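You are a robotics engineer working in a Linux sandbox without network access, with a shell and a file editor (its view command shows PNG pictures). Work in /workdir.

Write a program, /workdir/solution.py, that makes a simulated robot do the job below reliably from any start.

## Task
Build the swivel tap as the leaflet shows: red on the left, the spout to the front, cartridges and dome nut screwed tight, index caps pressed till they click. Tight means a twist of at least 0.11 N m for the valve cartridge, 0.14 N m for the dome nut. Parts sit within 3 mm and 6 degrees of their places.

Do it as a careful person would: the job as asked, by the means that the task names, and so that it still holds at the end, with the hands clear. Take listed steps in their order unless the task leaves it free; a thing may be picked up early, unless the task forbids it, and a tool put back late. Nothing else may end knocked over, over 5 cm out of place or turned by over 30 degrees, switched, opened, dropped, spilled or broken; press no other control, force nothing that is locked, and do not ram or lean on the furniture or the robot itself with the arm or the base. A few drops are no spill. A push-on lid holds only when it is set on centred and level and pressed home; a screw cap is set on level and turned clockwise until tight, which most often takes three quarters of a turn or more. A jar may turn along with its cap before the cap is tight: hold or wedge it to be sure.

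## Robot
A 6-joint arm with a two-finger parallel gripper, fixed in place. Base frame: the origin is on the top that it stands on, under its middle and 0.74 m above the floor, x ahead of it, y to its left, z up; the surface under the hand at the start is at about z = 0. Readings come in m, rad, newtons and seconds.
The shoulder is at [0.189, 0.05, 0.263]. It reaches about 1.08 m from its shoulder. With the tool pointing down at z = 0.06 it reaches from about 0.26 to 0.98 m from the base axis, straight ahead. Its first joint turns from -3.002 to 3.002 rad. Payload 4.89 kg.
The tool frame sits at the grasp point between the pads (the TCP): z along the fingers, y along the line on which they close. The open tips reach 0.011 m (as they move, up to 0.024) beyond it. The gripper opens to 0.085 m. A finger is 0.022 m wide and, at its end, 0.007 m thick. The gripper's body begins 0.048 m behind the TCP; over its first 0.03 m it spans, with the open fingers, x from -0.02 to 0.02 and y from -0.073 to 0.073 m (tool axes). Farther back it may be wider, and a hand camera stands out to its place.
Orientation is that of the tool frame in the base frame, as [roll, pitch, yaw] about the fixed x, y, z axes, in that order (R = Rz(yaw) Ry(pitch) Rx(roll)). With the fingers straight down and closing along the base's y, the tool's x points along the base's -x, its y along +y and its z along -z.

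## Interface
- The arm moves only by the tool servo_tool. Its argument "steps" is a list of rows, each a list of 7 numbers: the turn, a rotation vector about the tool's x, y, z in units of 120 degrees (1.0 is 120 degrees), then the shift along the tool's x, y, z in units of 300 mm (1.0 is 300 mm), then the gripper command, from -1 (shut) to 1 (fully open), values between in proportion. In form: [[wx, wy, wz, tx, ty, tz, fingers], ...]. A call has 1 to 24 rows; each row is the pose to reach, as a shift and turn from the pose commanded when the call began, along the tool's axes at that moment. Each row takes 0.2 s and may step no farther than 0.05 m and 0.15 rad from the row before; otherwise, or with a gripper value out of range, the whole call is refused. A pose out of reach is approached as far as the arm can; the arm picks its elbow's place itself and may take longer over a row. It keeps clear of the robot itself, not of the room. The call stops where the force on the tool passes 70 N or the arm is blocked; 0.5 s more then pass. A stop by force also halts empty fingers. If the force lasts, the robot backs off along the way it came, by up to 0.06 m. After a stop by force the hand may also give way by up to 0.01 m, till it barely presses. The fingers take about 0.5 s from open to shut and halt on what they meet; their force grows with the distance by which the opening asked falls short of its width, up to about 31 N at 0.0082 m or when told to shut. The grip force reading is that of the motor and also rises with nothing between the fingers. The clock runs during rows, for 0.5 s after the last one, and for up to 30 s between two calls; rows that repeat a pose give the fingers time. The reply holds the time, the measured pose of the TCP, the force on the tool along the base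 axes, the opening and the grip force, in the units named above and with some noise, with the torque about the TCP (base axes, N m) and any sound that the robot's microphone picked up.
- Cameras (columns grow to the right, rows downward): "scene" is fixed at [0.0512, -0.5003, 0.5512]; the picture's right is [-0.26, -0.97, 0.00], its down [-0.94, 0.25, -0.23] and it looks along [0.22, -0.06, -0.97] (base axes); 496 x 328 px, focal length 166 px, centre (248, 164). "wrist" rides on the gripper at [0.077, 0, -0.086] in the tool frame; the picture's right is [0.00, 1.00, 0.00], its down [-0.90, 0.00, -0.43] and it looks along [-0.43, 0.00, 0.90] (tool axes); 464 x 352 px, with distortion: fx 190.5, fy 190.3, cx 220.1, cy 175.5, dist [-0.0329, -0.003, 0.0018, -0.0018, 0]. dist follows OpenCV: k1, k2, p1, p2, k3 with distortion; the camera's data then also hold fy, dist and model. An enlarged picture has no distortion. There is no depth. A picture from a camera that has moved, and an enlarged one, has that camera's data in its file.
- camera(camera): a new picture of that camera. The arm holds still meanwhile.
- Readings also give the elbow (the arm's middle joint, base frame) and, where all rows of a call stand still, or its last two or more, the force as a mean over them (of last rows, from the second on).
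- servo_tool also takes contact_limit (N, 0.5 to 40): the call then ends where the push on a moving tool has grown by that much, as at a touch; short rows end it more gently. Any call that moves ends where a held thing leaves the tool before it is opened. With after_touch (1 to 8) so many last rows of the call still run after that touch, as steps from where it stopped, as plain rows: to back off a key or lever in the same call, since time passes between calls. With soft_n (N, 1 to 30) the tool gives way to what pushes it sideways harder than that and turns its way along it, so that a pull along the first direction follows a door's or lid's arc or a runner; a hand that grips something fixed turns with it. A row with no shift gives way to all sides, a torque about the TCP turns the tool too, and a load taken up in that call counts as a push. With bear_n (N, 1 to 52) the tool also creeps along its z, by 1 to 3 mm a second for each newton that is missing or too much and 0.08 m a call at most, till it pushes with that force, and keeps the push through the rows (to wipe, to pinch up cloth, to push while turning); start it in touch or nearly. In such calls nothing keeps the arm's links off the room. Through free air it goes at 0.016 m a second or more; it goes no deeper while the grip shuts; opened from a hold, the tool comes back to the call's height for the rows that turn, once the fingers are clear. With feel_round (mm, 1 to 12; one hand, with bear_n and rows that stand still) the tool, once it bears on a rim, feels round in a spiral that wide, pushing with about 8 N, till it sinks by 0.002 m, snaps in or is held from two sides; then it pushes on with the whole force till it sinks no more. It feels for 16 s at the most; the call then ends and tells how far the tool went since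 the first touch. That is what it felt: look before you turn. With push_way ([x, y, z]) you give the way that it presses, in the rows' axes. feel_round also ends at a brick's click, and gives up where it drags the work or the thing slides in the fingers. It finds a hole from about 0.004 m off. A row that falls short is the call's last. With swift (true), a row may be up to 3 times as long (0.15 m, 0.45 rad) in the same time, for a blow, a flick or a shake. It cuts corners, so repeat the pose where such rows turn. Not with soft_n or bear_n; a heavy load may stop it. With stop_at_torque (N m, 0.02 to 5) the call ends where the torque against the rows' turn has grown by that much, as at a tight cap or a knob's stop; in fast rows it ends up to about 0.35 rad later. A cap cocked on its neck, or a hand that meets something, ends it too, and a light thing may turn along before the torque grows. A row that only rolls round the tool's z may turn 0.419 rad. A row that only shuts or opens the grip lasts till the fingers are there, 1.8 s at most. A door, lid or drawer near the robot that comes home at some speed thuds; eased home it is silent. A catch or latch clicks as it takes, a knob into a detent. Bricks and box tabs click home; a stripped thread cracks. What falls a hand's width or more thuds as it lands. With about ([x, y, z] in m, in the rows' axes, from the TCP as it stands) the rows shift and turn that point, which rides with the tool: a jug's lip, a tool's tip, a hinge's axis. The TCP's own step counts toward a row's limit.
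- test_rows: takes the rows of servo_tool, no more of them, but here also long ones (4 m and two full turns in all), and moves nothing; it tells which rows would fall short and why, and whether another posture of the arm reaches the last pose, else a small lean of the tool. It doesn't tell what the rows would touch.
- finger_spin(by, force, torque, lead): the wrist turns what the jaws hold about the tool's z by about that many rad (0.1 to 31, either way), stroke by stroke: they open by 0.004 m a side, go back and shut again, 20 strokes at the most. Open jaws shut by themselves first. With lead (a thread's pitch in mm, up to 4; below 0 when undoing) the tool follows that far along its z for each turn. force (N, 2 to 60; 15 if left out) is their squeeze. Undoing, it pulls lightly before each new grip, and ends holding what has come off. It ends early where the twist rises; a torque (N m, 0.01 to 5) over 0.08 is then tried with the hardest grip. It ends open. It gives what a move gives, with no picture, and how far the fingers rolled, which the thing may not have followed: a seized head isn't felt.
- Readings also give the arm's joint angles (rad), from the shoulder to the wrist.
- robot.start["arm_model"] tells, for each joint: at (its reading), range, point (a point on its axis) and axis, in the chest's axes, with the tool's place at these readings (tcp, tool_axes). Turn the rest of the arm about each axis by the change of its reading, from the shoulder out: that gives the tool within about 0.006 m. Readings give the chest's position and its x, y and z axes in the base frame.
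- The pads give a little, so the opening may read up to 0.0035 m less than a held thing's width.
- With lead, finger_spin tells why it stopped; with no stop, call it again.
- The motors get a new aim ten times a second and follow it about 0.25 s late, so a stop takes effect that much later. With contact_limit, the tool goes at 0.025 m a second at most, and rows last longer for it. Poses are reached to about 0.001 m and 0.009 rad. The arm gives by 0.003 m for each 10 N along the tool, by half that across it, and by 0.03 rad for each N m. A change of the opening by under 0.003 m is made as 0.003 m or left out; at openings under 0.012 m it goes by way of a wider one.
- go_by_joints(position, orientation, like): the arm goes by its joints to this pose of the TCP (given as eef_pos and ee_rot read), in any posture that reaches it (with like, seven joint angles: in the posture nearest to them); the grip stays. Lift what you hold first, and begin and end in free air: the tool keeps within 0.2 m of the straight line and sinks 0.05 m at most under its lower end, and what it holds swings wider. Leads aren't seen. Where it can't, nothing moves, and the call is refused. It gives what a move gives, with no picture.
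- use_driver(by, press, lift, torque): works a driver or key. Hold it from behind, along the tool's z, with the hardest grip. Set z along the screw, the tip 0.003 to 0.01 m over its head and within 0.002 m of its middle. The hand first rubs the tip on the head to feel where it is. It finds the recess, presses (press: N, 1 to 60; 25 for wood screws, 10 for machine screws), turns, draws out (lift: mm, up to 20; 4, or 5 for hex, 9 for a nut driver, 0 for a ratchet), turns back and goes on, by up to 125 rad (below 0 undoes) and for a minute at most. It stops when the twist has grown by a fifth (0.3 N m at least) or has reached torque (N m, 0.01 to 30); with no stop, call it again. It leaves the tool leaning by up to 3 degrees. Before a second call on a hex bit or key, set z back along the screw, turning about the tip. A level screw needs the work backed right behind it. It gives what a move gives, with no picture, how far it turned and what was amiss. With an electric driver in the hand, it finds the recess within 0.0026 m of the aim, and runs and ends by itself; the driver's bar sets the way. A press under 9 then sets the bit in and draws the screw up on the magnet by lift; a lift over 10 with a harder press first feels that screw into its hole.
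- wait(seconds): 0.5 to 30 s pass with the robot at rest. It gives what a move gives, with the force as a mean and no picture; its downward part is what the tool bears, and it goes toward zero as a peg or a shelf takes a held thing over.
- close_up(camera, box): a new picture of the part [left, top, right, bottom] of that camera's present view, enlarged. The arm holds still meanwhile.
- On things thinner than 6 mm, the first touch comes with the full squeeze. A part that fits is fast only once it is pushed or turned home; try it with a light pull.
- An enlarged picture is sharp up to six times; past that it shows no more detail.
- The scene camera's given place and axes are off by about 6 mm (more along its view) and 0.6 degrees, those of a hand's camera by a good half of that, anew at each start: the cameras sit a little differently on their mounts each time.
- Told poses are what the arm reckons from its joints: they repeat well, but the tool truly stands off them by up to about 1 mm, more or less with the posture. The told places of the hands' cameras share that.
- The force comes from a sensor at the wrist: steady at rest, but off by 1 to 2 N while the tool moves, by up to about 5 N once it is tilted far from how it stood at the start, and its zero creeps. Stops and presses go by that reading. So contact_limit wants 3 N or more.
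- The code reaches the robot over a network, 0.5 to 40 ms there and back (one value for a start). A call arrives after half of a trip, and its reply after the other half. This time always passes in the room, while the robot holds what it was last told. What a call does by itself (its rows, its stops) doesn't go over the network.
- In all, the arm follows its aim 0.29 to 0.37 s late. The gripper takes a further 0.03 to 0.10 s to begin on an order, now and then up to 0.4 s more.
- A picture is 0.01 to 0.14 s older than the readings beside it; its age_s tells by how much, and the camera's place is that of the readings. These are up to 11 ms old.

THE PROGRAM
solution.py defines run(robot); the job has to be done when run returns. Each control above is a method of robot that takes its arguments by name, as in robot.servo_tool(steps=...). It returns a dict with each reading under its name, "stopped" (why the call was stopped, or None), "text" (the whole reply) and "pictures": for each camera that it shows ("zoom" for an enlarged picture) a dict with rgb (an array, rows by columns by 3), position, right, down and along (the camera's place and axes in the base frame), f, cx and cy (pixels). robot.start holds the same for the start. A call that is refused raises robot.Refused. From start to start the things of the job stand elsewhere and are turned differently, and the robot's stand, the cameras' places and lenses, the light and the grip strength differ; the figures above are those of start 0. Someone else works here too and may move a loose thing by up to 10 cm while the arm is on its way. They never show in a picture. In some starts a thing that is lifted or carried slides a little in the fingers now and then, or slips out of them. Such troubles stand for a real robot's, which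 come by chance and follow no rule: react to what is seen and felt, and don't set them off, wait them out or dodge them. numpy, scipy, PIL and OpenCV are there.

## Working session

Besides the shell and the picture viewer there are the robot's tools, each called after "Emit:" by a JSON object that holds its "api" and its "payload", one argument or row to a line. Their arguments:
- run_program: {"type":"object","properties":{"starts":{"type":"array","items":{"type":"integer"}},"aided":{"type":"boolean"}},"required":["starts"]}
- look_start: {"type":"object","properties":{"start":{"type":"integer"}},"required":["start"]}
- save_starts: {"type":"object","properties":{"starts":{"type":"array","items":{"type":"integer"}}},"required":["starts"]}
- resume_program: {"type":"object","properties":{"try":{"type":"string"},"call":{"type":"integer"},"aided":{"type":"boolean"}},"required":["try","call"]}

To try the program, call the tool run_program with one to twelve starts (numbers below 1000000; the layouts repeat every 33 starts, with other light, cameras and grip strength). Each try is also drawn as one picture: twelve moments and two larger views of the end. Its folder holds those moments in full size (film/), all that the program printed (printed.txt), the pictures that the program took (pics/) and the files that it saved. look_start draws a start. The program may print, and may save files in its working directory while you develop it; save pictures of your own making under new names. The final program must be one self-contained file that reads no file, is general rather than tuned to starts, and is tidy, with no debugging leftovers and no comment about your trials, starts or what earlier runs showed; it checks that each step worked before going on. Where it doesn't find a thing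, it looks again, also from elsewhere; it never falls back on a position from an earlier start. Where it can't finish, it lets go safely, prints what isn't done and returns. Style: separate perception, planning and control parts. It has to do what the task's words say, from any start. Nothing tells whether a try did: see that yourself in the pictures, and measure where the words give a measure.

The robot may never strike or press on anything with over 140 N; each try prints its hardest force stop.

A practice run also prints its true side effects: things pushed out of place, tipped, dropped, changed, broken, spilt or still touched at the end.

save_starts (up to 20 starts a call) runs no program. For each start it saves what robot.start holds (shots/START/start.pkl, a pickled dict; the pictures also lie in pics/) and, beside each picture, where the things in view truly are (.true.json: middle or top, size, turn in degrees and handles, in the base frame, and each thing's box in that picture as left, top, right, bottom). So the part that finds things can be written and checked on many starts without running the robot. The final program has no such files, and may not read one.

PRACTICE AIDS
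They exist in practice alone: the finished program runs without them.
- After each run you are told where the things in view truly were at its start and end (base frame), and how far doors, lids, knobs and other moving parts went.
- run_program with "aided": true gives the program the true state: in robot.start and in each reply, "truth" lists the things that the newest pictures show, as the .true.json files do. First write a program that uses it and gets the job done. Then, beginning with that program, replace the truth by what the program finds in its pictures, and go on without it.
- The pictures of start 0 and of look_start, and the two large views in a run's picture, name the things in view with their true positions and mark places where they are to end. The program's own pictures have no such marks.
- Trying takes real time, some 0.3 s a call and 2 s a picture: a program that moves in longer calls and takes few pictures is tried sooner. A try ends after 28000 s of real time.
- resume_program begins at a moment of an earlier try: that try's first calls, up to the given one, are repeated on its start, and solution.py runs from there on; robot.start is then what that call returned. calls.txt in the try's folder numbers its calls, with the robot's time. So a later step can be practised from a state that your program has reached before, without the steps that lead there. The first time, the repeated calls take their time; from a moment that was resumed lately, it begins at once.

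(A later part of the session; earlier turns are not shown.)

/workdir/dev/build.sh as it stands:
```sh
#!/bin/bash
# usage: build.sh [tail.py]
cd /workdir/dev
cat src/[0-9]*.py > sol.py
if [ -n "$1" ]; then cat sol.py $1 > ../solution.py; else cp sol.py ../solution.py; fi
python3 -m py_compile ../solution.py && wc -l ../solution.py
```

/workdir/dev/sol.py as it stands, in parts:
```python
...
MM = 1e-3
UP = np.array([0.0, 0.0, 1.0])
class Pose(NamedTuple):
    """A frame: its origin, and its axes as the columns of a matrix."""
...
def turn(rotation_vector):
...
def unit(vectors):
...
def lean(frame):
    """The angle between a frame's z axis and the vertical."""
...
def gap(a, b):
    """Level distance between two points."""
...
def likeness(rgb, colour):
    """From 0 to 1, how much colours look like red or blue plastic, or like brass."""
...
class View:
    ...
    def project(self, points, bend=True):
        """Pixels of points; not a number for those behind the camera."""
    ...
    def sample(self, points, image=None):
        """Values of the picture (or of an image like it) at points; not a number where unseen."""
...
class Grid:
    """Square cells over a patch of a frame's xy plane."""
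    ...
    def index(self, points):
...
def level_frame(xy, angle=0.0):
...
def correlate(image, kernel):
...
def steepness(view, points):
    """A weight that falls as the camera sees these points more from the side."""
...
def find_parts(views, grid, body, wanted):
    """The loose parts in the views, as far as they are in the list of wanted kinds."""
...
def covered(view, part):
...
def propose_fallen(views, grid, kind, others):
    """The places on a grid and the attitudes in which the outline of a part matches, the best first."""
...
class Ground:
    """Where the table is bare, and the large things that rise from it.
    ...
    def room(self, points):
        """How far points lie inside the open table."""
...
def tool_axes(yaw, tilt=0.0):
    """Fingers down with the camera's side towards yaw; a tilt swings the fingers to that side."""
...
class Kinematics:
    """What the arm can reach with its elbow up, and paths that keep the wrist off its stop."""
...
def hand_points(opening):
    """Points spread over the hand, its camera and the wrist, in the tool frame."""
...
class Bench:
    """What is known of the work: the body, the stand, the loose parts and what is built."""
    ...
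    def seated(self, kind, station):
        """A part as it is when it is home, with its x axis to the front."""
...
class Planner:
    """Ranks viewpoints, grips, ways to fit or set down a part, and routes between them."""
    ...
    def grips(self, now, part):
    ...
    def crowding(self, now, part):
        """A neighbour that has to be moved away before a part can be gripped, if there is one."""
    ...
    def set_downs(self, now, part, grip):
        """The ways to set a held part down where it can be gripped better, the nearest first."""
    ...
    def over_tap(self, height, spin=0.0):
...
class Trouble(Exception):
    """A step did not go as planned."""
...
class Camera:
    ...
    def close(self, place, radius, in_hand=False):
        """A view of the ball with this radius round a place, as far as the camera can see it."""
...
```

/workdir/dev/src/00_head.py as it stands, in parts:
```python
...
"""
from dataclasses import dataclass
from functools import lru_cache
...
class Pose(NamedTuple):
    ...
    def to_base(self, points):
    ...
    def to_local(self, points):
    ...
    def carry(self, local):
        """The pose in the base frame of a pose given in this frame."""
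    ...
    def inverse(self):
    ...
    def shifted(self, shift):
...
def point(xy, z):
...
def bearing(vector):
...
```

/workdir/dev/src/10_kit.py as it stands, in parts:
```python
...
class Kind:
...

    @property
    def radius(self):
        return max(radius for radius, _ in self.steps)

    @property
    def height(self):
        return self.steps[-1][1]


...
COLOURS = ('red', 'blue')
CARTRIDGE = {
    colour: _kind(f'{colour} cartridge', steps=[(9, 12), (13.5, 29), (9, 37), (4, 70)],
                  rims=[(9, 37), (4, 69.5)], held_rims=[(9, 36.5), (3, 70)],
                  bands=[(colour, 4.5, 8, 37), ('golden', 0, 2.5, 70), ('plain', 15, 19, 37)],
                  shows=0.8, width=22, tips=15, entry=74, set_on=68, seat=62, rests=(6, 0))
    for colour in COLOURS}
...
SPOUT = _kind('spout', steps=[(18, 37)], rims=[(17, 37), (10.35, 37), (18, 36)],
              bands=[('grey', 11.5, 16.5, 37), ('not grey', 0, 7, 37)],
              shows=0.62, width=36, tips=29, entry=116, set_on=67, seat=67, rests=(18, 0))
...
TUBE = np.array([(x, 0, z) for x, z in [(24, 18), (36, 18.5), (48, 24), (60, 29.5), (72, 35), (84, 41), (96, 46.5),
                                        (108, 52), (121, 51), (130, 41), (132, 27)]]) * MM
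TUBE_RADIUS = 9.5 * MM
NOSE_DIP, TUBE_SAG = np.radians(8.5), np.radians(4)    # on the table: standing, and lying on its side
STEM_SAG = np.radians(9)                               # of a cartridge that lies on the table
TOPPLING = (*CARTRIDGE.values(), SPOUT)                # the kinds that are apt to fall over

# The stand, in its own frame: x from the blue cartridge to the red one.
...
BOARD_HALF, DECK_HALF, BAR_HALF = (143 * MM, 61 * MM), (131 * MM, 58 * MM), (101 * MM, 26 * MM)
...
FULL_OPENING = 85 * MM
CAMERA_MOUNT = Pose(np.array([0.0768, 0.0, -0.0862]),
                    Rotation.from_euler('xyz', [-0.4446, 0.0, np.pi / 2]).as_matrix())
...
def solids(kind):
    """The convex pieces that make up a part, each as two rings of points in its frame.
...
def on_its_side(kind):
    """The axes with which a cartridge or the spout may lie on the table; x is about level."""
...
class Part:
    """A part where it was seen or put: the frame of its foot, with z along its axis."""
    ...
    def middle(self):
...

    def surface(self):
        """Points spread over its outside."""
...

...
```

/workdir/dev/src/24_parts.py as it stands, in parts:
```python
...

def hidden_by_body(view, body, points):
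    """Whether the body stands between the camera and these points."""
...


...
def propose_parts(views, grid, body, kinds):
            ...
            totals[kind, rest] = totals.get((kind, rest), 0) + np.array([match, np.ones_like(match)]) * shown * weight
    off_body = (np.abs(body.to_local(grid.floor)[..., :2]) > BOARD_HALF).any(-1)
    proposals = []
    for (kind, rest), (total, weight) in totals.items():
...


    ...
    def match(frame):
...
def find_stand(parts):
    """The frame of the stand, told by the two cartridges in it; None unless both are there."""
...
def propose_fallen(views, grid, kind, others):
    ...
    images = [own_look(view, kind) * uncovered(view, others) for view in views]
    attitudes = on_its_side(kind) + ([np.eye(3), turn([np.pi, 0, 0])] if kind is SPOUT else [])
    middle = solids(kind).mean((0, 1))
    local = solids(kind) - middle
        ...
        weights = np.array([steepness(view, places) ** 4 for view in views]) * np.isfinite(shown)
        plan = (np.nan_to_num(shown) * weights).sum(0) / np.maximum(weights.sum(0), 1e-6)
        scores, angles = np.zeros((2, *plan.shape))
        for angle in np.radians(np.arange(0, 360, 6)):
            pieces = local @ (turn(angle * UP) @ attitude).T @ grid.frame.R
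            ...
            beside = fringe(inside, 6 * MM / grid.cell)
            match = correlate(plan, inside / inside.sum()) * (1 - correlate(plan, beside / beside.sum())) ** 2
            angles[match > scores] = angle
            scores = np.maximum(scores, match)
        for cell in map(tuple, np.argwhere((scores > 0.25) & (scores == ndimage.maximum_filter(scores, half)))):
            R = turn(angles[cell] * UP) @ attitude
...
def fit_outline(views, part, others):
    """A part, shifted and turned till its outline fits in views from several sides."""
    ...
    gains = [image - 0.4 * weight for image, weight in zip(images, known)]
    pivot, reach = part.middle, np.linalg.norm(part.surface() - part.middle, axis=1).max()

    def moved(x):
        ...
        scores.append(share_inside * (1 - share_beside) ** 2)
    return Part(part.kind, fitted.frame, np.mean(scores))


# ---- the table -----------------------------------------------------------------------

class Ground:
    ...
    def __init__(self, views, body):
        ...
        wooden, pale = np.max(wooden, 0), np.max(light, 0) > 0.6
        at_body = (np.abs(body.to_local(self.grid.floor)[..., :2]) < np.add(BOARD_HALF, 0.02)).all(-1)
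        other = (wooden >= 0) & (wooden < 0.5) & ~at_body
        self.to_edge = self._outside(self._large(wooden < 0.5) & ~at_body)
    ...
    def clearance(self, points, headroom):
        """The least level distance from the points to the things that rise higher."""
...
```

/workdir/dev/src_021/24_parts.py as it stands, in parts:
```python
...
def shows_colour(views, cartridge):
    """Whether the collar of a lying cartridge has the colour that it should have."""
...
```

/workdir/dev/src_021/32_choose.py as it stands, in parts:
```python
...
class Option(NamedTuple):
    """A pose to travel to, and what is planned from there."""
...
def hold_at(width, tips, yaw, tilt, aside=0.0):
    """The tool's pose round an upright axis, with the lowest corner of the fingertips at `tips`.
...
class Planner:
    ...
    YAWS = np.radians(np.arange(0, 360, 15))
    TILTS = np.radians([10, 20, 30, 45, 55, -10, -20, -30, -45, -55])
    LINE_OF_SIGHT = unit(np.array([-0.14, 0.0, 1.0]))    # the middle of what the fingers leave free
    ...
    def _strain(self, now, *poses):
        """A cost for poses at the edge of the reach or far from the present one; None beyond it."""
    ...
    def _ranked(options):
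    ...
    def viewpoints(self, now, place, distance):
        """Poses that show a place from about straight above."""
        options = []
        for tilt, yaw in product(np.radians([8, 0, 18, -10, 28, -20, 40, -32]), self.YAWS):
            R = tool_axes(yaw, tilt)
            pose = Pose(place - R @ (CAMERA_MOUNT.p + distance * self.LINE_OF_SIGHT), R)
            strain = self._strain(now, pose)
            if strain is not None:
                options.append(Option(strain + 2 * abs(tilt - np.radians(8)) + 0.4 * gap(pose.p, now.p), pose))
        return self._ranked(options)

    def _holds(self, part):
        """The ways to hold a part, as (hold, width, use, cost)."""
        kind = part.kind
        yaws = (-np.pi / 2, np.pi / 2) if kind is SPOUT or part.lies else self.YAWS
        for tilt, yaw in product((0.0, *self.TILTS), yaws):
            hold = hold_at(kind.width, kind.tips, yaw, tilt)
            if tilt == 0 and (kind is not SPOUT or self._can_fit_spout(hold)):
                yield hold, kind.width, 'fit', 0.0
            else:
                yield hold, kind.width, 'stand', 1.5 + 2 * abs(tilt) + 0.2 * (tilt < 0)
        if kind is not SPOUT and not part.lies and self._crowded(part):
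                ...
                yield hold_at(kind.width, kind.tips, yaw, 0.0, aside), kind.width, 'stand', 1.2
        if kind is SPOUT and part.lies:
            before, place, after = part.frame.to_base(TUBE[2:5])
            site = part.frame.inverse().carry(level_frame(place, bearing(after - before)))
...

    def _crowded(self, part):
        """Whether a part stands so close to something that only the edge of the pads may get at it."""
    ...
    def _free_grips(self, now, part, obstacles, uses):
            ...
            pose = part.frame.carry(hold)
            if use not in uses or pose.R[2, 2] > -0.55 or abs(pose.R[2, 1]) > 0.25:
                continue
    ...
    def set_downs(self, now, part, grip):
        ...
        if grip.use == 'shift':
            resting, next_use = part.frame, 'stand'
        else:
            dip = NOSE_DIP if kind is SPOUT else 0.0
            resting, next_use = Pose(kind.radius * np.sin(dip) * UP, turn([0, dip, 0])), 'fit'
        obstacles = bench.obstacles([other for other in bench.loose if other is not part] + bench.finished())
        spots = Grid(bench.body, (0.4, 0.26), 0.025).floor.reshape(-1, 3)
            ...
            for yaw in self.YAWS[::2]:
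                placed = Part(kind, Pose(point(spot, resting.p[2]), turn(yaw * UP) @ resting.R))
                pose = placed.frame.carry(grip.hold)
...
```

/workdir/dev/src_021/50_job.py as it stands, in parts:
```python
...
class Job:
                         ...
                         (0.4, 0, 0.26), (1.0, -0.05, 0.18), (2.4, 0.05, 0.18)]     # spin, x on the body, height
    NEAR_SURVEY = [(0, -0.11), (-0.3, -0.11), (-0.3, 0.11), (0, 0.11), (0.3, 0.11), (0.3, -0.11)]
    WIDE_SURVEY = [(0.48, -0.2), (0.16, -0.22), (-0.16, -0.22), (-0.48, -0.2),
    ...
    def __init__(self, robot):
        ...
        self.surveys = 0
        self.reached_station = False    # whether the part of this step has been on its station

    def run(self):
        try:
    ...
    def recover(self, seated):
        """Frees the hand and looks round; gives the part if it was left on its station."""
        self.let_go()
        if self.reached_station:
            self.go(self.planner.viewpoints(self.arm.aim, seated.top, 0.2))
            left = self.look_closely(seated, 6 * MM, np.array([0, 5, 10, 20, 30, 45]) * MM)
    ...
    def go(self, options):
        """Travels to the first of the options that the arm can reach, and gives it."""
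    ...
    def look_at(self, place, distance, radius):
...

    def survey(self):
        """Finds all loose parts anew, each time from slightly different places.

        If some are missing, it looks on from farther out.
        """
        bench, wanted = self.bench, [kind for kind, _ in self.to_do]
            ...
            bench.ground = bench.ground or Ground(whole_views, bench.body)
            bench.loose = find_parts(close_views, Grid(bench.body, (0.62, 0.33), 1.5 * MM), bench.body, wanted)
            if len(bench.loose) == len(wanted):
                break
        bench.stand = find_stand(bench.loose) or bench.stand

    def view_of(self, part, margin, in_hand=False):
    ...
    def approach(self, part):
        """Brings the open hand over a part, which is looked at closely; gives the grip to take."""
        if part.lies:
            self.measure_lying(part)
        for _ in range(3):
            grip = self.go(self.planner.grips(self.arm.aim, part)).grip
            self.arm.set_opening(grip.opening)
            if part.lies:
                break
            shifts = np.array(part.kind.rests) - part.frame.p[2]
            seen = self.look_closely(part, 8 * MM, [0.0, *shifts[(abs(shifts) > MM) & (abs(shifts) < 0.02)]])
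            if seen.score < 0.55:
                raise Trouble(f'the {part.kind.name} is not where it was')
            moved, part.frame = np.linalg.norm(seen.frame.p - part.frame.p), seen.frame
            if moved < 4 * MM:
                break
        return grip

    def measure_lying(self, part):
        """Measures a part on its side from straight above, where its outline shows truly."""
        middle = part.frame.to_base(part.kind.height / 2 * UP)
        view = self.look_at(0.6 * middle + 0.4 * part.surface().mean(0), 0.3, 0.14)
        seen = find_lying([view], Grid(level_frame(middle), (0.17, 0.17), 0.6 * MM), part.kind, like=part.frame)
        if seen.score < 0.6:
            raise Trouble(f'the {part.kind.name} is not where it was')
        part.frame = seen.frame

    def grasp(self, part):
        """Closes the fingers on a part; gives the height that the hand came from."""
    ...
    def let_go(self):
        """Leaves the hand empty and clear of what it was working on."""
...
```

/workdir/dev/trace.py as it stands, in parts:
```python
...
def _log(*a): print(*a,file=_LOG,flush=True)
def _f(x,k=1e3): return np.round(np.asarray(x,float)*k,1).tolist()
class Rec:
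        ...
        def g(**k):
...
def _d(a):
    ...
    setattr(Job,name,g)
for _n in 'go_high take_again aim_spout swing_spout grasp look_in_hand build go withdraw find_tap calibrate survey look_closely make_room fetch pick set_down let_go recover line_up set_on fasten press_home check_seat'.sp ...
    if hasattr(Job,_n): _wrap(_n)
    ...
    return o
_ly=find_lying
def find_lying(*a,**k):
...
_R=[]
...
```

```bash
cd /workdir/tmp; cat > t45.py <<'E'
from t44 import *
ims=[]
for run,k in [(f'025_start{s}',1) for s in (1,5,7,9,12,16,17)]+[('022_start8',0)]:
    b,V=load(run); S=surveys(V); T=truths(S[k])
    G=Ground([v for v in V.values() if v.tag.endswith('survey') and not v.zoomed][:6],b)
    try: found=pickle.load(open(f'f_{run}.pkl','rb')); found=[Part(next(q for q in ALL if q.name==n),Pose(*f),s) for n,f,s in found]
    except Exception:
        found=find_parts(S[k][:6],Grid(b,(0.62,0.33),1.5*MM),b,ALL); pickle.dump([(p.kind.name,tuple(p.frame),p.score) for p in found],open(f'f_{run}.pkl','wb'))
    for vs in (S[k][:6],S[k]) if len(S[k])>6 else (S[k],):
        P=propose_fallen(vs,Grid(b,(0.62,0.33),2.5*MM),SPOUT,[p for p in found if p.kind is not SPOUT])
        D=[]
        for p in P:
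            if all(gap(p.middle,q.middle)>0.05 for q in D): D.append(p)
        print(run,len(vs),[(round(float(p.score),2),round(np.degrees(lean(p.frame))),int(min([gap(centre(p),u['centre']) for u in T if 'spout' in u['name']])*1e3),'room',int(G.room(p.middle[None])[0]*1e3)) for p in D[:5]])
    for p in D[:4]:
        v=max(vs,key=lambda v:steepness(v,p.middle)*np.isfinite(v.sample(p.middle[None])).all())
        im=u8(v.rgb); m=(covered(v,p)>0.5).astype(np.uint8); cs,_=cv2.findContours(m,cv2.RETR_LIST,cv2.CHAIN_APPROX_NONE); cv2.drawContours(im,cs,-1,(0,255,0),1); ims.append(im)
mont(ims[:24],'a.png',4,0.6)
E
python3 t45.py
```

```text
025_start1 6 [(0.58, 90, 6, 'room', 92), (0.5, 0, 981, 'room', -24), (0.44, 0, 801, 'room', 27), (0.42, 180, 536, 'room', 25), (0.34, 90, 27, 'room', 138)]
025_start5 6 [(0.54, 0, 424, 'room', 27), (0.47, 0, 790, 'room', 30), (0.47, 0, 4, 'room', 190), (0.37, 180, 480, 'room', 25), (0.3, 0, 285, 'room', -45)]
025_start5 14 [(0.53, 0, 998, 'room', -132), (0.5, 0, 923, 'room', -30), (0.41, 0, 2, 'room', 192), (0.31, 0, 279, 'room', -35), (0.3, 0, 419, 'room', 27)]
025_start7 6 [(0.59, 90, 6, 'room', 184), (0.55, 0, 404, 'room', 27), (0.48, 0, 888, 'room', -32), (0.37, 180, 438, 'room', 25), (0.32, 90, 163, 'room', 54)]
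025_start7 14 [(0.54, 0, 987, 'room', -127), (0.54, 90, 1, 'room', 188), (0.53, 0, 885, 'room', 5), (0.3, 0, 245, 'room', -45), (0.3, 180, 440, 'room', 0)]
025_start9 6 [(0.58, 90, 4, 'room', 157), (0.48, 180, 451, 'room', 27), (0.45, 0, 907, 'room', 0), (0.36, 0, 734, 'room', 27), (0.35, 0, 305, 'room', -22)]
025_start9 14 [(0.62, 0, 969, 'room', -7), (0.51, 90, 1, 'room', 162), (0.32, 0, 260, 'room', -32), (0.31, 90, 87, 'room', 97), (0.31, 0, 258, 'room', -37)]
025_start12 6 [(0.42, 0, 910, 'room', 24), (0.41, 0, 1162, 'room', -82), (0.3, 180, 302, 'room', -37), (0.3, 0, 471, 'room', -17), (0.3, 180, 688, 'room', -40)]
025_start12 14 [(0.64, 90, 3, 'room', 187), (0.41, 0, 560, 'room', 27), (0.38, 0, 576, 'room', 24), (0.35, 0, 1174, 'room', -119), (0.32, 90, 556, 'room', -10)]
025_start16 6 [(0.57, 0, 472, 'room', 27), (0.54, 0, 916, 'room', -33), (0.51, 0, 4, 'room', 130), (0.45, 0, 384, 'room', 27), (0.37, 180, 107, 'room', 40)]
025_start16 14 [(0.54, 0, 1007, 'room', -117), (0.52, 0, 904, 'room', 6), (0.5, 0, 355, 'room', 25), (0.47, 0, 2, 'room', 129), (0.29, 0, 600, 'room', -30)]
025_start17 6 [(0.62, 90, 7, 'room', 174), (0.54, 0, 425, 'room', 27), (0.51, 0, 440, 'room', 27), (0.47, 0, 905, 'room', -37), (0.37, 180, 496, 'room', 24)]
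025_start17 14 [(0.54, 0, 1005, 'room', -129), (0.52, 0, 905, 'room', -7), (0.51, 90, 1, 'room', 178), (0.3, 180, 582, 'room', -35), (0.28, 0, 281, 'room', -37)]
022_start8 6 [(0.61, 90, 2, 'room', 301), (0.44, 0, 526, 'room', 25), (0.44, 0, 599, 'room', 22), (0.38, 0, 763, 'room', 30), (0.37, 0, 858, 'room', 25)]
```

View /workdir/tmp/a.png

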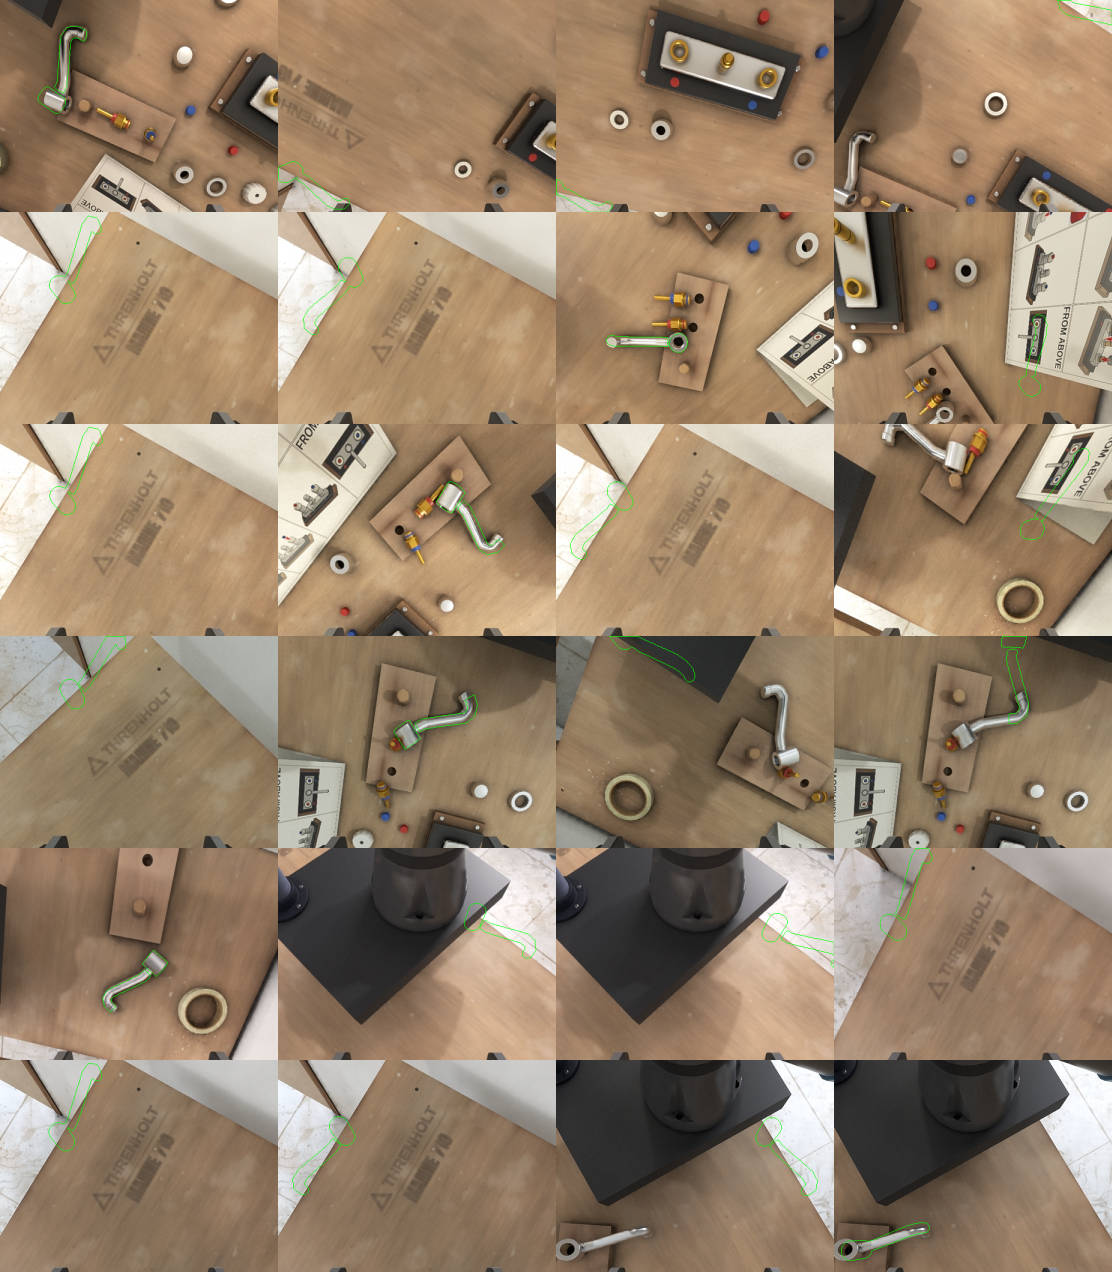

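```bash
cd /workdir && python3 - <<'E'
p='dev/src/24_parts.py'; s=open(p).read()
s=s.replace('''        plan = (np.nan_to_num(shown) * weights).sum(0) / np.maximum(weights.sum(0), 1e-6)
        scores, angles = np.zeros((2, *plan.shape))
''','''        own, other = ((np.nan_to_num(share) * weights).sum(0) / np.maximum(weights.sum(0), 1e-6)
                      for share in (shown, 1 - shown))
        scores, angles = np.zeros((2, *own.shape))
''')
s=s.replace('''match = correlate(plan, inside / inside.sum()) * (1 - correlate(plan, beside / beside.sum())) ** 2
            angles''','''match = correlate(own, inside / inside.sum()) * correlate(other, beside / beside.sum()) ** 2
            angles''')
open(p,'w').write(s)
E
dev/build.sh; cd tmp; python3 t45.py
```

```text
1999 ../solution.py
025_start1 6 [(0.58, 90, 6, 'room', 92), (0.34, 90, 27, 'room', 138), (0.3, 0, 530, 'room', 12), (0.29, 0, 345, 'room', 273), (0.29, 90, 563, 'room', 259)]
025_start5 6 [(0.47, 0, 4, 'room', 190), (0.28, 0, 268, 'room', 280), (0.28, 180, 571, 'room', 7), (0.28, 90, 491, 'room', 250), (0.27, 90, 304, 'room', 225)]
025_start5 14 [(0.41, 0, 2, 'room', 192), (0.29, 0, 268, 'room', 280), (0.28, 90, 491, 'room', 250), (0.28, 180, 569, 'room', -5), (0.27, 90, 498, 'room', 315)]
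025_start7 6 [(0.59, 90, 6, 'room', 184), (0.31, 0, 430, 'room', 10), (0.29, 90, 123, 'room', 55), (0.29, 90, 248, 'room', 232), (0.28, 90, 484, 'room', 238)]
025_start7 14 [(0.54, 90, 1, 'room', 188), (0.3, 180, 440, 'room', 0), (0.29, 0, 258, 'room', 265), (0.28, 90, 486, 'room', 236), (0.27, 90, 491, 'room', 297)]
025_start9 6 [(0.58, 90, 4, 'room', 157), (0.29, 0, 241, 'room', 280), (0.28, 0, 542, 'room', 7), (0.27, 90, 457, 'room', 236), (0.27, 90, 415, 'room', 297)]
025_start9 14 [(0.51, 90, 1, 'room', 162), (0.31, 90, 87, 'room', 97), (0.29, 0, 241, 'room', 280), (0.28, 180, 162, 'room', -10), (0.27, 90, 457, 'room', 236)]
025_start12 6 [(0.28, 0, 449, 'room', 290), (0.28, 90, 655, 'room', 255), (0.27, 180, 685, 'room', 7), (0.26, 90, 665, 'room', 315), (0.26, 180, 328, 'room', 0)]
025_start12 14 [(0.64, 90, 3, 'room', 187), (0.28, 90, 432, 'room', 257), (0.28, 90, 655, 'room', 255), (0.27, 90, 450, 'room', 315), (0.26, 90, 665, 'room', 315)]
025_start16 6 [(0.51, 0, 4, 'room', 130), (0.28, 0, 282, 'room', 290), (0.27, 90, 524, 'room', 265), (0.27, 0, 293, 'room', 12), (0.27, 90, 348, 'room', 297)]
025_start16 14 [(0.47, 0, 2, 'room', 129), (0.28, 90, 524, 'room', 265), (0.28, 90, 281, 'room', 257), (0.27, 90, 348, 'room', 297), (0.26, 90, 281, 'room', 315)]
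025_start17 6 [(0.62, 90, 7, 'room', 174), (0.28, 90, 262, 'room', 257), (0.28, 90, 498, 'room', 260), (0.27, 90, 273, 'room', 315), (0.27, 90, 340, 'room', 297)]
025_start17 14 [(0.51, 90, 1, 'room', 178), (0.28, 90, 262, 'room', 257), (0.28, 90, 496, 'room', 262), (0.27, 90, 340, 'room', 297), (0.27, 90, 272, 'room', 315)]
022_start8 6 [(0.61, 90, 2, 'room', 301), (0.31, 0, 615, 'room', 15), (0.29, 90, 546, 'room', 252), (0.28, 0, 310, 'room', 290), (0.28, 90, 549, 'room', 317)]
```

```bash
cd /workdir && python3 - <<'E'
p='dev/src/24_parts.py'; s=open(p).read()
s=s.replace('''    attitudes = on_its_side(kind) + ([np.eye(3), turn([np.pi, 0, 0])] if kind is SPOUT else [])
''','''    attitudes = [np.eye(3), *on_its_side(kind)] + [UPSIDE_DOWN] * (kind is SPOUT)
''')
s=s.replace('(scores > 0.25)','(scores > 0.32)')
s=s.replace('''    return Part(part.kind, fitted.frame, np.mean(scores))
''','''    foot, axes = fitted.frame
    if fitted.lies and part.kind is not SPOUT:
        level = unit(np.cross(UP, axes[:, 2]))
        axes = np.stack([level, np.cross(axes[:, 2], level), axes[:, 2]], 1)
    return Part(part.kind, Pose(foot, axes), np.mean(scores))


def measure_fallen(views, guess, others):
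    """A cartridge or the spout, however it lies, in close views from several sides."""
    grid = Grid(level_frame(guess.middle), np.full(2, guess.reach + 0.035), 1.5 * MM)
    starts = [*propose_fallen(views, grid, guess.kind, others)[:4], guess]
    return max((fit_outline(views, start, others) for start in starts), key=lambda part: part.score)
''')
s=s.replace('''    pivot, reach = part.middle, np.linalg.norm(part.surface() - part.middle, axis=1).max()
''','''    pivot, reach = part.middle, part.reach
''')
open(p,'w').write(s)

p='dev/src/10_kit.py'; s=open(p).read()
s=s.replace('''    def surface(self):''','''    @property
    def reach(self):
        """How far it reaches from its middle."""
        return np.linalg.norm(self.surface() - self.middle, axis=1).max()

    def surface(self):''')
s=s.replace('''TOPPLING = (''','''UPSIDE_DOWN = np.diag([1.0, -1.0, -1.0])
TOPPLING = (''')
open(p,'w').write(s)
E
dev/build.sh; cd tmp; cat > t46.py <<'E'
from t44 import *
from t42 import outline
def cases():
    for s in (1,5,7,9,12,16,17):
        run=f'025_start{s}'; b,V=load(run)
        for l in open(f'/workdir/runs/{run}/drops.txt'):
            m=re.match(r'(valve cartridge|swivel spout) (\[.*\]) (\S+) (\S+) # (\d+)',l)
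            if not m: continue
            c=np.array(eval(m[2])); tilt=int(m[4]); n=int(m[5])
            vs=[V[k] for k in sorted(V) if k>n][:3]
            vs=[v for v in vs if np.linalg.norm(v.project(c)-np.array(v.rgb.shape[1::-1])/2)<80]
            if not vs: continue
            if m[1]=='swivel spout': kind=SPOUT
            else:
                px=vs[0].project(c).astype(int); w=vs[0].rgb[max(px[1]-45,0):px[1]+45,max(px[0]-45,0):px[0]+45]
                kind=CARTRIDGE['red' if likeness(w,'red').sum()>likeness(w,'blue').sum() else 'blue']
            yield run,b,V,kind,c,tilt,vs
if __name__=='__main__':
  ims=[]
  for run,b,V,kind,c,tilt,vs in cases():
    R=on_its_side(kind)[0]; g=Part(kind,Pose(c-R@solids(kind).mean((0,1))+(0.01,0.005,0),R))
    t=time.time(); f=measure_fallen(vs,g,[]); t=time.time()-t
    o=''
    if kind is not SPOUT:
        k2=CARTRIDGE['red' if kind is CARTRIDGE['blue'] else 'blue']; o='other colour %.2f'%measure_fallen(vs,Part(k2,f.frame),[]).score
    print(run[4:],kind.name[:5],len(vs),'%.2f'%f.score,'err',((centre(f)-c)*1e3).round(1),'tilt',tilt,round(np.degrees(lean(f.frame))),'t %.1f'%t,o)
    ims.append(outline(vs[-1],f,run[4:]))
  mont(ims,'a.png',6,0.5)
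E
python3 t46.py
```

```text
2016 ../solution.py
start1 spout 3 0.67 err [-38.1 -22.9 -27.5] tilt 1 89 t 5.5 
start1 red c 3 0.80 err [-26.1  -4.1 -12.6] tilt 0 88 t 1.8 other colour 0.67
start1 blue  3 0.67 err [-0.3 -0.9 -3.7] tilt 0 0 t 2.2 other colour 0.57
start1 red c 3 0.81 err [ 0.1 -0.9 -1.2] tilt 90 88 t 2.0 other colour 0.67
start1 blue  3 0.67 err [ 0.6 -2.1 -3.1] tilt 0 0 t 2.1 other colour 0.79
start1 spout 3 0.60 err [ 1.7 -0.6 -0.9] tilt 98 91 t 5.0 
start5 spout 2 0.63 err [-1.2 -0.5  4.9] tilt 178 174 t 4.2 
start5 red c 3 0.85 err [-0.8  0.7 -1.4] tilt 99 98 t 2.1 other colour 0.80
start5 blue  3 0.83 err [-1.1  0.9 -1.4] tilt 99 98 t 2.2 other colour 0.84
start7 spout 3 0.68 err [-1.4 -2.4 -1.8] tilt 90 87 t 5.0 
start7 red c 3 0.80 err [ 0.8 -0.6 -0.7] tilt 90 87 t 2.0 other colour 0.67
start7 blue  3 0.82 err [ 0.3 -0.7 -1.6] tilt 99 98 t 2.0 other colour 0.71
start9 spout 3 0.68 err [-1.2 -2.5 -1.8] tilt 95 90 t 4.7 
start9 red c 3 0.67 err [-0.  -0.9 -0.9] tilt 0 0 t 2.4 other colour 0.41
start9 blue  3 0.82 err [-0.2 -1.3 -3.1] tilt 119 120 t 2.2 other colour 0.71
start12 spout 2 0.71 err [-1.4 -1.7 -4.5] tilt 90 88 t 4.4 
start12 red c 3 0.73 err [-0.5  0.9 -0.5] tilt 96 92 t 1.7 other colour 0.63
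start12 blue  3 0.78 err [-0.3  0.1 -1.7] tilt 99 98 t 2.0 other colour 0.64
start16 spout 3 0.68 err [ 0.3 -1.2 -2.5] tilt 19 22 t 4.6 
start16 red c 3 0.69 err [ 0.2 -0.3 -0.5] tilt 99 98 t 2.0 other colour 0.58
start16 blue  3 0.60 err [-21.2  -3.2 -14.3] tilt 0 96 t 2.2 other colour 0.72
start17 spout 2 0.69 err [-2.4 -1.5 -2.1] tilt 90 89 t 4.3 
start17 red c 3 0.73 err [-0.7  0.2 -2.6] tilt 0 0 t 2.3 other colour 0.43
start17 blue  3 0.82 err [-0.4 -0.1 -1.3] tilt 99 98 t 2.8 other colour 0.69
```

```bash
cd /workdir && python3 - <<'E'
p='dev/src/24_parts.py'; s=open(p).read()
a=s.index('def measure_fallen'); b=s.index('# ---- the table')
s=s[:a]+'''def shows_colour(view, part):
    """Whether a part that has a coloured collar shows that colour."""
    colour, inside = part.kind.bands[0][0], covered(view, part)
    return colour not in COLOURS or np.vdot(inside, likeness(view.rgb, colour)) > 0.03 * inside.sum()


def locate_fallen(views, guess, others):
    """A cartridge or the spout, however it lies, in close views from several sides; None if it isn't there."""
    grid = Grid(level_frame(guess.middle), np.full(2, guess.reach + 0.04), 1.5 * MM)
    starts = [*propose_fallen(views, grid, guess.kind, others)[:4], guess]
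    fits = [fit_outline(views, start, others) for start in starts]
    return max((part for part in fits if part.score > 0.5 and any(shows_colour(view, part) for view in views)),
               key=lambda part: part.score, default=None)


'''+s[b:]
s=s.replace('''    off_body = (np.abs(body.to_local(grid.floor)[..., :2]) > BOARD_HALF).any(-1)
    proposals = []''','''    off_body, proposals = ~on_body(body, grid.floor), []''')
s=s.replace('''        at_body = (np.abs(body.to_local(self.grid.floor)[..., :2]) < np.add(BOARD_HALF, 0.02)).all(-1)
''','''        at_body = on_body(body, self.grid.floor, 0.02)
''')
s=s.replace('''def hidden_by_body(''','''def on_body(body, points, margin=0.0):
    return (np.abs(body.to_local(points)[..., :2]) < np.add(BOARD_HALF, margin)).all(-1)


def hidden_by_body(''')
open(p,'w').write(s)

p='dev/src/32_choose.py'; s=open(p).read()
s=s.replace('''        options = []
        for tilt, yaw in product(np.radians([8, 0, 18, -10, 28, -20, 40, -32]), self.YAWS):
            R = tool_axes(yaw, tilt)
            pose = Pose(place - R @ (CAMERA_MOUNT.p + distance * self.LINE_OF_SIGHT), R)
            strain = self._strain(now, pose)
            if strain is not None:
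                options.append(Option(strain + 2 * abs(tilt - np.radians(8)) + 0.4 * gap(pose.p, now.p), pose))
        return self._ranked(options)
''','''        options = []
        for tilt, yaw in product(np.radians([8, 0, 18, -10, 28, -20, 40, -32]), self.YAWS):
            R = tool_axes(yaw, tilt)
            pose = Pose(place - R @ (CAMERA_MOUNT.p + distance * self.LINE_OF_SIGHT), R)
            strain = self._strain(now, pose)
            if strain is not None:
                options.append(Option(strain + 2 * abs(tilt - np.radians(8)) + 0.4 * gap(pose.p, now.p), pose))
        return self._in_open_air(self._ranked(options))

    def side_steps(self, pose, side):
        """Poses that show what this one shows from more to one side."""
        return self._in_open_air(Option(0, pose.shifted(side * step * pose.R[:, 1] + rise * UP))
                                 for step, rise in ((0.08, 0.0), (0.08, 0.05), (0.05, 0.0)))

    def _in_open_air(self, options):
        obstacles = self.bench.obstacles()
        return (option for option in options
                if obstacles.clearance(option.above.to_base(hand_points(FULL_OPENING)[::3]), 0.012) > 0.015)
''')
a=s.index("        if kind is SPOUT and part.lies:\n"); b=s.index("    def _crowded")
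s=s[:a]+'''        if part.lies:
            yield from self._holds_of_fallen(part)

    def _holds_of_fallen(self, part):
        """Further holds for a part that lies: with the corner of the pads, or just to lay it elsewhere."""
        kind = part.kind
        slants = product(np.radians([45, 55, -45, -55]), self.SIDEWAYS)
        if kind is SPOUT and part.frame.R[2, 2] < -0.7:
            for tilt, yaw in slants:
                hold = Pose(kind.height * UP, UPSIDE_DOWN).carry(hold_at(kind.width, kind.tips, yaw, tilt))
                yield hold, kind.width, 'shift', 6.0
            return
        if kind is SPOUT:
            line, width = TUBE[2:5], 2 * TUBE_RADIUS
        else:
            line, width = np.outer([kind.steps[0][1], HEXAGON_MIDDLE, kind.steps[1][1]], UP), kind.width
            for tilt, yaw in slants:
                yield hold_at(width, 9 * MM, yaw, tilt, np.sign(tilt) * 6 * MM), width, 'stand', 4.0
        before, place, after = part.frame.to_base(line)
        site = part.frame.inverse().carry(level_frame(place, bearing(after - before)))
        for depth, tilt, yaw in product((7 * MM, 4 * MM), (0.0, *self.TILTS), (0.0, np.pi)):
            yield site.carry(hold_at(width, place[2] - depth, yaw, tilt)), width, 'shift', 8 + 2 * abs(tilt) - depth / 0.004

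'''+s[b:]
s=s.replace('''        yaws = (-np.pi / 2, np.pi / 2) if kind is SPOUT or part.lies else self.YAWS
''','''        yaws = self.SIDEWAYS if kind is SPOUT or part.lies else self.YAWS
''')
s=s.replace('''    TILTS = np''','''    SIDEWAYS = np.radians([90, -90])
    TILTS = np''')
s=s.replace('abs(pose.R[2, 1]) > 0.25','abs(pose.R[2, 1]) > 0.45')
s=s.replace('''            resting, next_use = part.frame, 'stand'
        else:
            dip = NOSE_DIP if kind is SPOUT else 0.0
            resting, next_use = Pose(kind.radius * np.sin(dip) * UP, turn([0, dip, 0])), 'fit'
''','''            axes, next_use = min(on_its_side(kind), key=lambda R: (R @ grip.hold.R)[2, 2]), 'stand'
        else:
            axes, next_use = turn([0, NOSE_DIP * (kind is SPOUT), 0]), 'fit'
        foot = -Part(kind, Pose(np.zeros(3), axes)).surface()[:, 2].min()
''')
s=s.replace("Pose(point(spot, resting.p[2]), turn(yaw * UP) @ resting.R))","Pose(point(spot, foot), turn(yaw * UP) @ axes))")
open(p,'w').write(s)

p='dev/src/10_kit.py'; s=open(p).read()
s=s.replace('''STEM_SAG = np.radians(9)                               # of a cartridge that lies on the table
''','''STEM_SAG = np.radians(9)                               # of a cartridge that lies on the table
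HEXAGON_MIDDLE = 20.5 * MM                             # the height of a cartridge's thickest place
''')
open(p,'w').write(s)

p='dev/src/50_job.py'; s=open(p).read()
a=s.index("    def measure_lying"); b=s.index("    def grasp")
s=s[:a]+s[b:]
s=s.replace('''        if part.lies:
            self.measure_lying(part)
''','''        if part.lies:
            seen = self.look_from_sides(part)
            if seen is None:
                raise Trouble(f'the {part.kind.name} is not where it was')
            part.frame = seen.frame
''')
s=s.replace('''        """Frees the hand and looks round; gives the part if it was left on its station."""
        self.let_go()
''','''        """Frees the hand and looks round; gives the part if it was left on its station."""
        doubted = [seated.kind] + ([] if self.load is None else [self.load.part.kind])
        self.let_go()
''')
s=s.replace('''        self.reached_station = False
        self.survey()
''','''        self.reached_station = False
        self.survey(doubted)
''')
s=s.replace('''    def survey(self):
        """Finds all loose parts anew, each time from slightly different places.

        If some are missing, it looks on from farther out.
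        """''','''    def survey(self, doubted=()):
        """Finds all loose parts anew, each time from slightly different places.

        If some are missing, it looks on from farther out. The doubted kinds may have fallen over.
        """''')
s=s.replace('''            bench.loose = find_parts(close_views, Grid(bench.body, (0.62, 0.33), 1.5 * MM), bench.body, wanted)
            if len(bench.loose) == len(wanted):
                break
        bench.stand = find_stand(bench.loose) or bench.stand
''','''            bench.loose = find_parts(close_views, Grid(bench.body, self.SURVEYED, 1.5 * MM), bench.body, wanted)
            bench.stand = find_stand(bench.loose) or bench.stand
            for kind in TOPPLING:
                if kind in wanted and (kind in doubted or kind not in [part.kind for part in bench.loose]):
                    self.seek_fallen(kind, close_views)
            if len(bench.loose) == len(wanted):
                break

    def seek_fallen(self, kind, views):
        """Looks for a part by its outline. If it has fallen, that counts instead of what was taken for it."""
        bench, tried = self.bench, []
        others = [part for part in bench.loose if part.kind is not kind]
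        for guess in propose_fallen(views, Grid(bench.body, self.SURVEYED, 2.5 * MM), kind, others):
            if len(tried) == 3 or on_body(bench.body, guess.middle) or any(gap(guess.middle, p) < 0.05 for p in tried):
                continue
            tried.append(guess.middle)
            seen = self.look_from_sides(guess)
            if seen is not None:
                if len(others) == len(bench.loose) or lean(seen.frame) > 0.25:
                    bench.loose = others + [seen]
                return

    def look_from_sides(self, part):
        """A part that may lie in any way, as it shows from above and from both sides; None if it doesn't."""
        views, radius = [], part.reach + 0.025
        with suppress(Trouble):
            views.append(self.look_at(part.middle, 0.26, radius))
        above = self.arm.aim
        for side in (-1, 1) if views else ():
            with suppress(Trouble):
                self.go(self.planner.side_steps(above, side))
                views.append(self.camera.close(part.middle, radius))
        others = [other for other in self.bench.loose + self.bench.built if other.kind is not part.kind]
        return locate_fallen(views, part, others) if views else None
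''')
s=s.replace('''    NEAR_SURVEY = ''','''    SURVEYED = (0.62, 0.33)                                                          # half sizes, round the body
    NEAR_SURVEY = ''')
open(p,'w').write(s)

p='dev/src/00_head.py'; s=open(p).read()
s=s.replace('from dataclasses','from contextlib import suppress\nfrom dataclasses')
open(p,'w').write(s)

p='dev/trace.py'; s=open(p).read()
a=s.index('_ly=find_lying'); b=s.index('_R=[]')
s=s[:a]+'''_ly=locate_fallen
def locate_fallen(views,g,*a):
    o=_ly(views,g,*a); _log('          fallen',len(views),'guess',_d(g),'->',_d(o),'centre',o and _f(o.frame.to_base([0.0615,0,0.0305] if o.kind is SPOUT else [0,0,o.kind.height/2])),[(u['centre'],u['yaw'],u['tilt']) for u in _R[0].truth if ('swivel' if g.kind is SPOUT else 'valve') in u['name']]); return o
'''+s[b:]
s=s.replace("'go_high take_again","'seek_fallen look_from_sides go_high take_again")
open(p,'w').write(s)
E
dev/build.sh; cat tmp/t38.py | head -40
```

```text
2082 ../solution.py
from rp import *
import re
KINDS={k.name:k for k,_ in STEPS}
for run,st in (('021_start10',10),('021_start8',8)):
    b,V=load(run); start=pickle.load(open(f'/workdir/shots/{st}/start.pkl','rb'))
    kin=Kinematics(start); B=Bench(b); P=Planner(kin,B)
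    L=open(f'/workdir/runs/{run}/log.txt').read().split('\n'); i=next(i for i,l in enumerate(L) if l.startswith('        <'))
    while L[i].startswith('        <'):
        m=re.search(r'<(.*?) \[(.*?)\] lean (\S+) yaw (\S+)',L[i]); i+=1
        B.loose.append(Part(KINDS[m[1]],Pose(np.array(eval(m[2]))*MM,turn(np.radians(float(m[4]))*UP))))
    B.stand=find_stand(B.loose); now=P.over_tap(0.2)
    cap=min((p for p in B.loose if 'cap' in p.kind.name),key=lambda p:abs(b.to_local(p.frame.p)[1]))
    for k,s in STEPS:
        t=time.time(); h=P.hemmed_in(now,B.seated(k,s)); t=time.time()-t; g=P.grips(now,cap)
        print(run,k.name,[p.kind.name for p in h],'%.1fs'%t,len(g),[(round(o.cost,2),o.grip.use,round(o.grip.opening*1e3),(b.to_local(o.target.p)*1e3).round(1).tolist(),round(np.degrees(bearing(b.R.T@o.target.R[:,0])))) for o in g[:2]])
        B.built.append(B.seated(k,s)); q=next(p for p in B.loose if p.kind is k)
        if q is cap: break
        B.loose.remove(q)
```

```bash
cd /workdir/tmp; cat > t47.py <<'E'
from t46 import *
import collections
C=collections.defaultdict(list)
for c in cases(): C[c[0]].append(c)
for run,cs in C.items():
    st=int(run.split('start')[1]); b,V=cs[0][1],cs[0][2]
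    start=pickle.load(open(f'/workdir/shots/{st}/start.pkl','rb')); kin=Kinematics(start); B=Bench(b); P=Planner(kin,B)
    B.ground=Ground([v for v in V.values() if v.tag.endswith('survey') and not v.zoomed][:6],b)
    found=[Part(next(q for q in ALL if q.name==n),Pose(*f),s) for n,f,s in pickle.load(open(f'f_{run}.pkl','rb'))]
    l=open(f'/workdir/runs/{run}/drops.txt').readline(); p,a=eval(l[6:]); B.stand=level_frame(np.array(p)*MM,a)
    try: F=[Part(next(q for q in ALL if q.name==n),Pose(*f),s) for n,f,s in pickle.load(open(f'g_{run}.pkl','rb'))]
    except Exception:
        F=[]
        for _,_,_,kind,c,tilt,vs in cs:
            if tilt<5: continue
            R=on_its_side(kind)[0]; F.append(locate_fallen(vs,Part(kind,Pose(c-R@solids(kind).mean((0,1)),R)),[]))
        pickle.dump([(p.kind.name,tuple(p.frame),p.score) for p in F],open(f'g_{run}.pkl','wb'))
    for f in F:
        # the others as they normally stand
        B.loose=[p for p in found if p.kind not in TOPPLING]+[f]
        if f.kind is not SPOUT:
            B.loose.append(Part(SPOUT,Pose(B.stand.to_base([0.06,0,0.018]),B.stand.R@turn([0,0,-np.pi/2]))))
            if f.kind is CARTRIDGE['red']: B.loose.append(Part(CARTRIDGE['blue'],Pose(B.stand.to_base([-0.075,0,0.006]),B.stand.R)))
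        now=P.over_tap(0.2); chain=[]; part=f; t=time.time()
        for _ in range(4):
            cr=P.crowding(now,part)
            if cr: chain.append('move '+cr.kind.name); B.loose.remove(cr); continue
            g=P.grips(now,part)
            if not g: chain.append('NO GRIP'); break
            o=g[0]; chain.append('%s(%d opts, cost %.1f, hand tilt %.0f, open %.0f)'%(o.grip.use,len(g),o.cost,np.degrees(np.arccos(-o.target.R[2,2])),o.grip.opening*1e3))
            if o.grip.use=='fit': break
            B.loose.remove(part); s=next(P.set_downs(o.above,part,o.grip),None)
            if s is None: chain.append('NO SPOT'); break
            chain.append('down tilt %.0f d %.0f'%(np.degrees(np.arccos(-s.target.R[2,2])),gap(s.above.p,o.above.p)*1e3))
            part=Part(part.kind,s.target.carry(o.grip.hold.inverse())); B.loose.append(part); now=s.above
        print(run[4:],f.kind.name[:5],round(np.degrees(lean(f.frame))),'z %.0f'%(f.middle[2]*1e3),'%.0fs'%(time.time()-t),*chain)
E
python3 t47.py
```

```text
start1 red c 87 z 28 1s stand(34 opts, cost 4.1, hand tilt 32, open 36) NO SPOT
start1 spout 91 z 20 0s stand(4 opts, cost 3.3, hand tilt 46, open 50) down tilt 46 d 450 fit(18 opts, cost 0.1, hand tilt 8, open 50)
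start5 spout 175 z 28 1s shift(6 opts, cost 6.4, hand tilt 53, open 50) down tilt 35 d 380 stand(38 opts, cost 3.6, hand tilt 45, open 50) down tilt 46 d 52 fit(19 opts, cost 0.0, hand tilt 8, open 50)
start5 red c 98 z 27 1s shift(24 opts, cost 6.3, hand tilt nan, open 36) down tilt 1 d 307 stand(21 opts, cost 3.5, hand tilt 44, open 36) down tilt 55 d 43 fit(200 opts, cost 0.0, hand tilt 0, open 36)
start5 blue  98 z 27 1s shift(16 opts, cost 6.3, hand tilt 0, open 36) down tilt 1 d 264 stand(21 opts, cost 3.5, hand tilt 44, open 36) down tilt 55 d 43 fit(200 opts, cost 0.0, hand tilt 0, open 36)
start7 spout 87 z 20 1s shift(19 opts, cost 6.3, hand tilt nan, open 33) down tilt 7 d 270 stand(14 opts, cost 4.2, hand tilt 35, open 50) down tilt 55 d 70 fit(21 opts, cost 0.0, hand tilt 8, open 50)
start7 red c 87 z 28 1s stand(34 opts, cost 4.1, hand tilt 32, open 36) NO SPOT
start7 blue  98 z 27 1s stand(38 opts, cost 4.0, hand tilt 43, open 36) down tilt 55 d 56 fit(183 opts, cost 0.0, hand tilt 0, open 36)
start9 spout 90 z 19 0s stand(10 opts, cost 3.6, hand tilt 47, open 50) down tilt 46 d 281 fit(21 opts, cost 0.0, hand tilt 8, open 50)
start9 blue  120 z 20 1s shift(28 opts, cost 7.0, hand tilt nan, open 36) down tilt 21 d 321 stand(45 opts, cost 3.6, hand tilt 44, open 36) down tilt 55 d 24 fit(199 opts, cost 0.0, hand tilt 0, open 36)
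start12 spout 89 z 10 1s shift(40 opts, cost 6.3, hand tilt nan, open 33) down tilt 2 d 521 stand(23 opts, cost 4.0, hand tilt 35, open 50) down tilt 55 d 89 fit(11 opts, cost 0.0, hand tilt 9, open 50)
start12 red c 92 z 11 1s shift(6 opts, cost 8.3, hand tilt 20, open 36) down tilt 27 d 190 stand(43 opts, cost 4.1, hand tilt 44, open 36) down tilt 55 d 30 fit(182 opts, cost 0.0, hand tilt 0, open 36)
start12 blue  98 z 10 1s shift(16 opts, cost 6.6, hand tilt nan, open 36) down tilt 1 d 36 stand(45 opts, cost 3.7, hand tilt 44, open 36) down tilt 55 d 182 fit(187 opts, cost 0.0, hand tilt 0, open 36)
start16 spout 22 z 52 0s stand(10 opts, cost 2.2, hand tilt 23, open 50) down tilt 13 d 144 fit(15 opts, cost 0.0, hand tilt 8, open 50)
start16 red c 98 z 28 2s move blue cartridge stand(28 opts, cost 4.0, hand tilt 43, open 36) NO SPOT
start17 spout 89 z 19 0s stand(16 opts, cost 3.8, hand tilt 46, open 50) down tilt 46 d 283 fit(22 opts, cost 0.0, hand tilt 8, open 50)
start17 blue  98 z 28 1s stand(21 opts, cost 4.1, hand tilt 43, open 36) NO SPOT/workdir/tmp/t47.py:30: RuntimeWarning: invalid value encountered in arccos
  o=g[0]; chain.append('%s(%d opts, cost %.1f, hand tilt %.0f, open %.0f)'%(o.grip.use,len(g),o.cost,np.degrees(np.arccos(-o.target.R[2,2])),o.grip.opening*1e3))
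```

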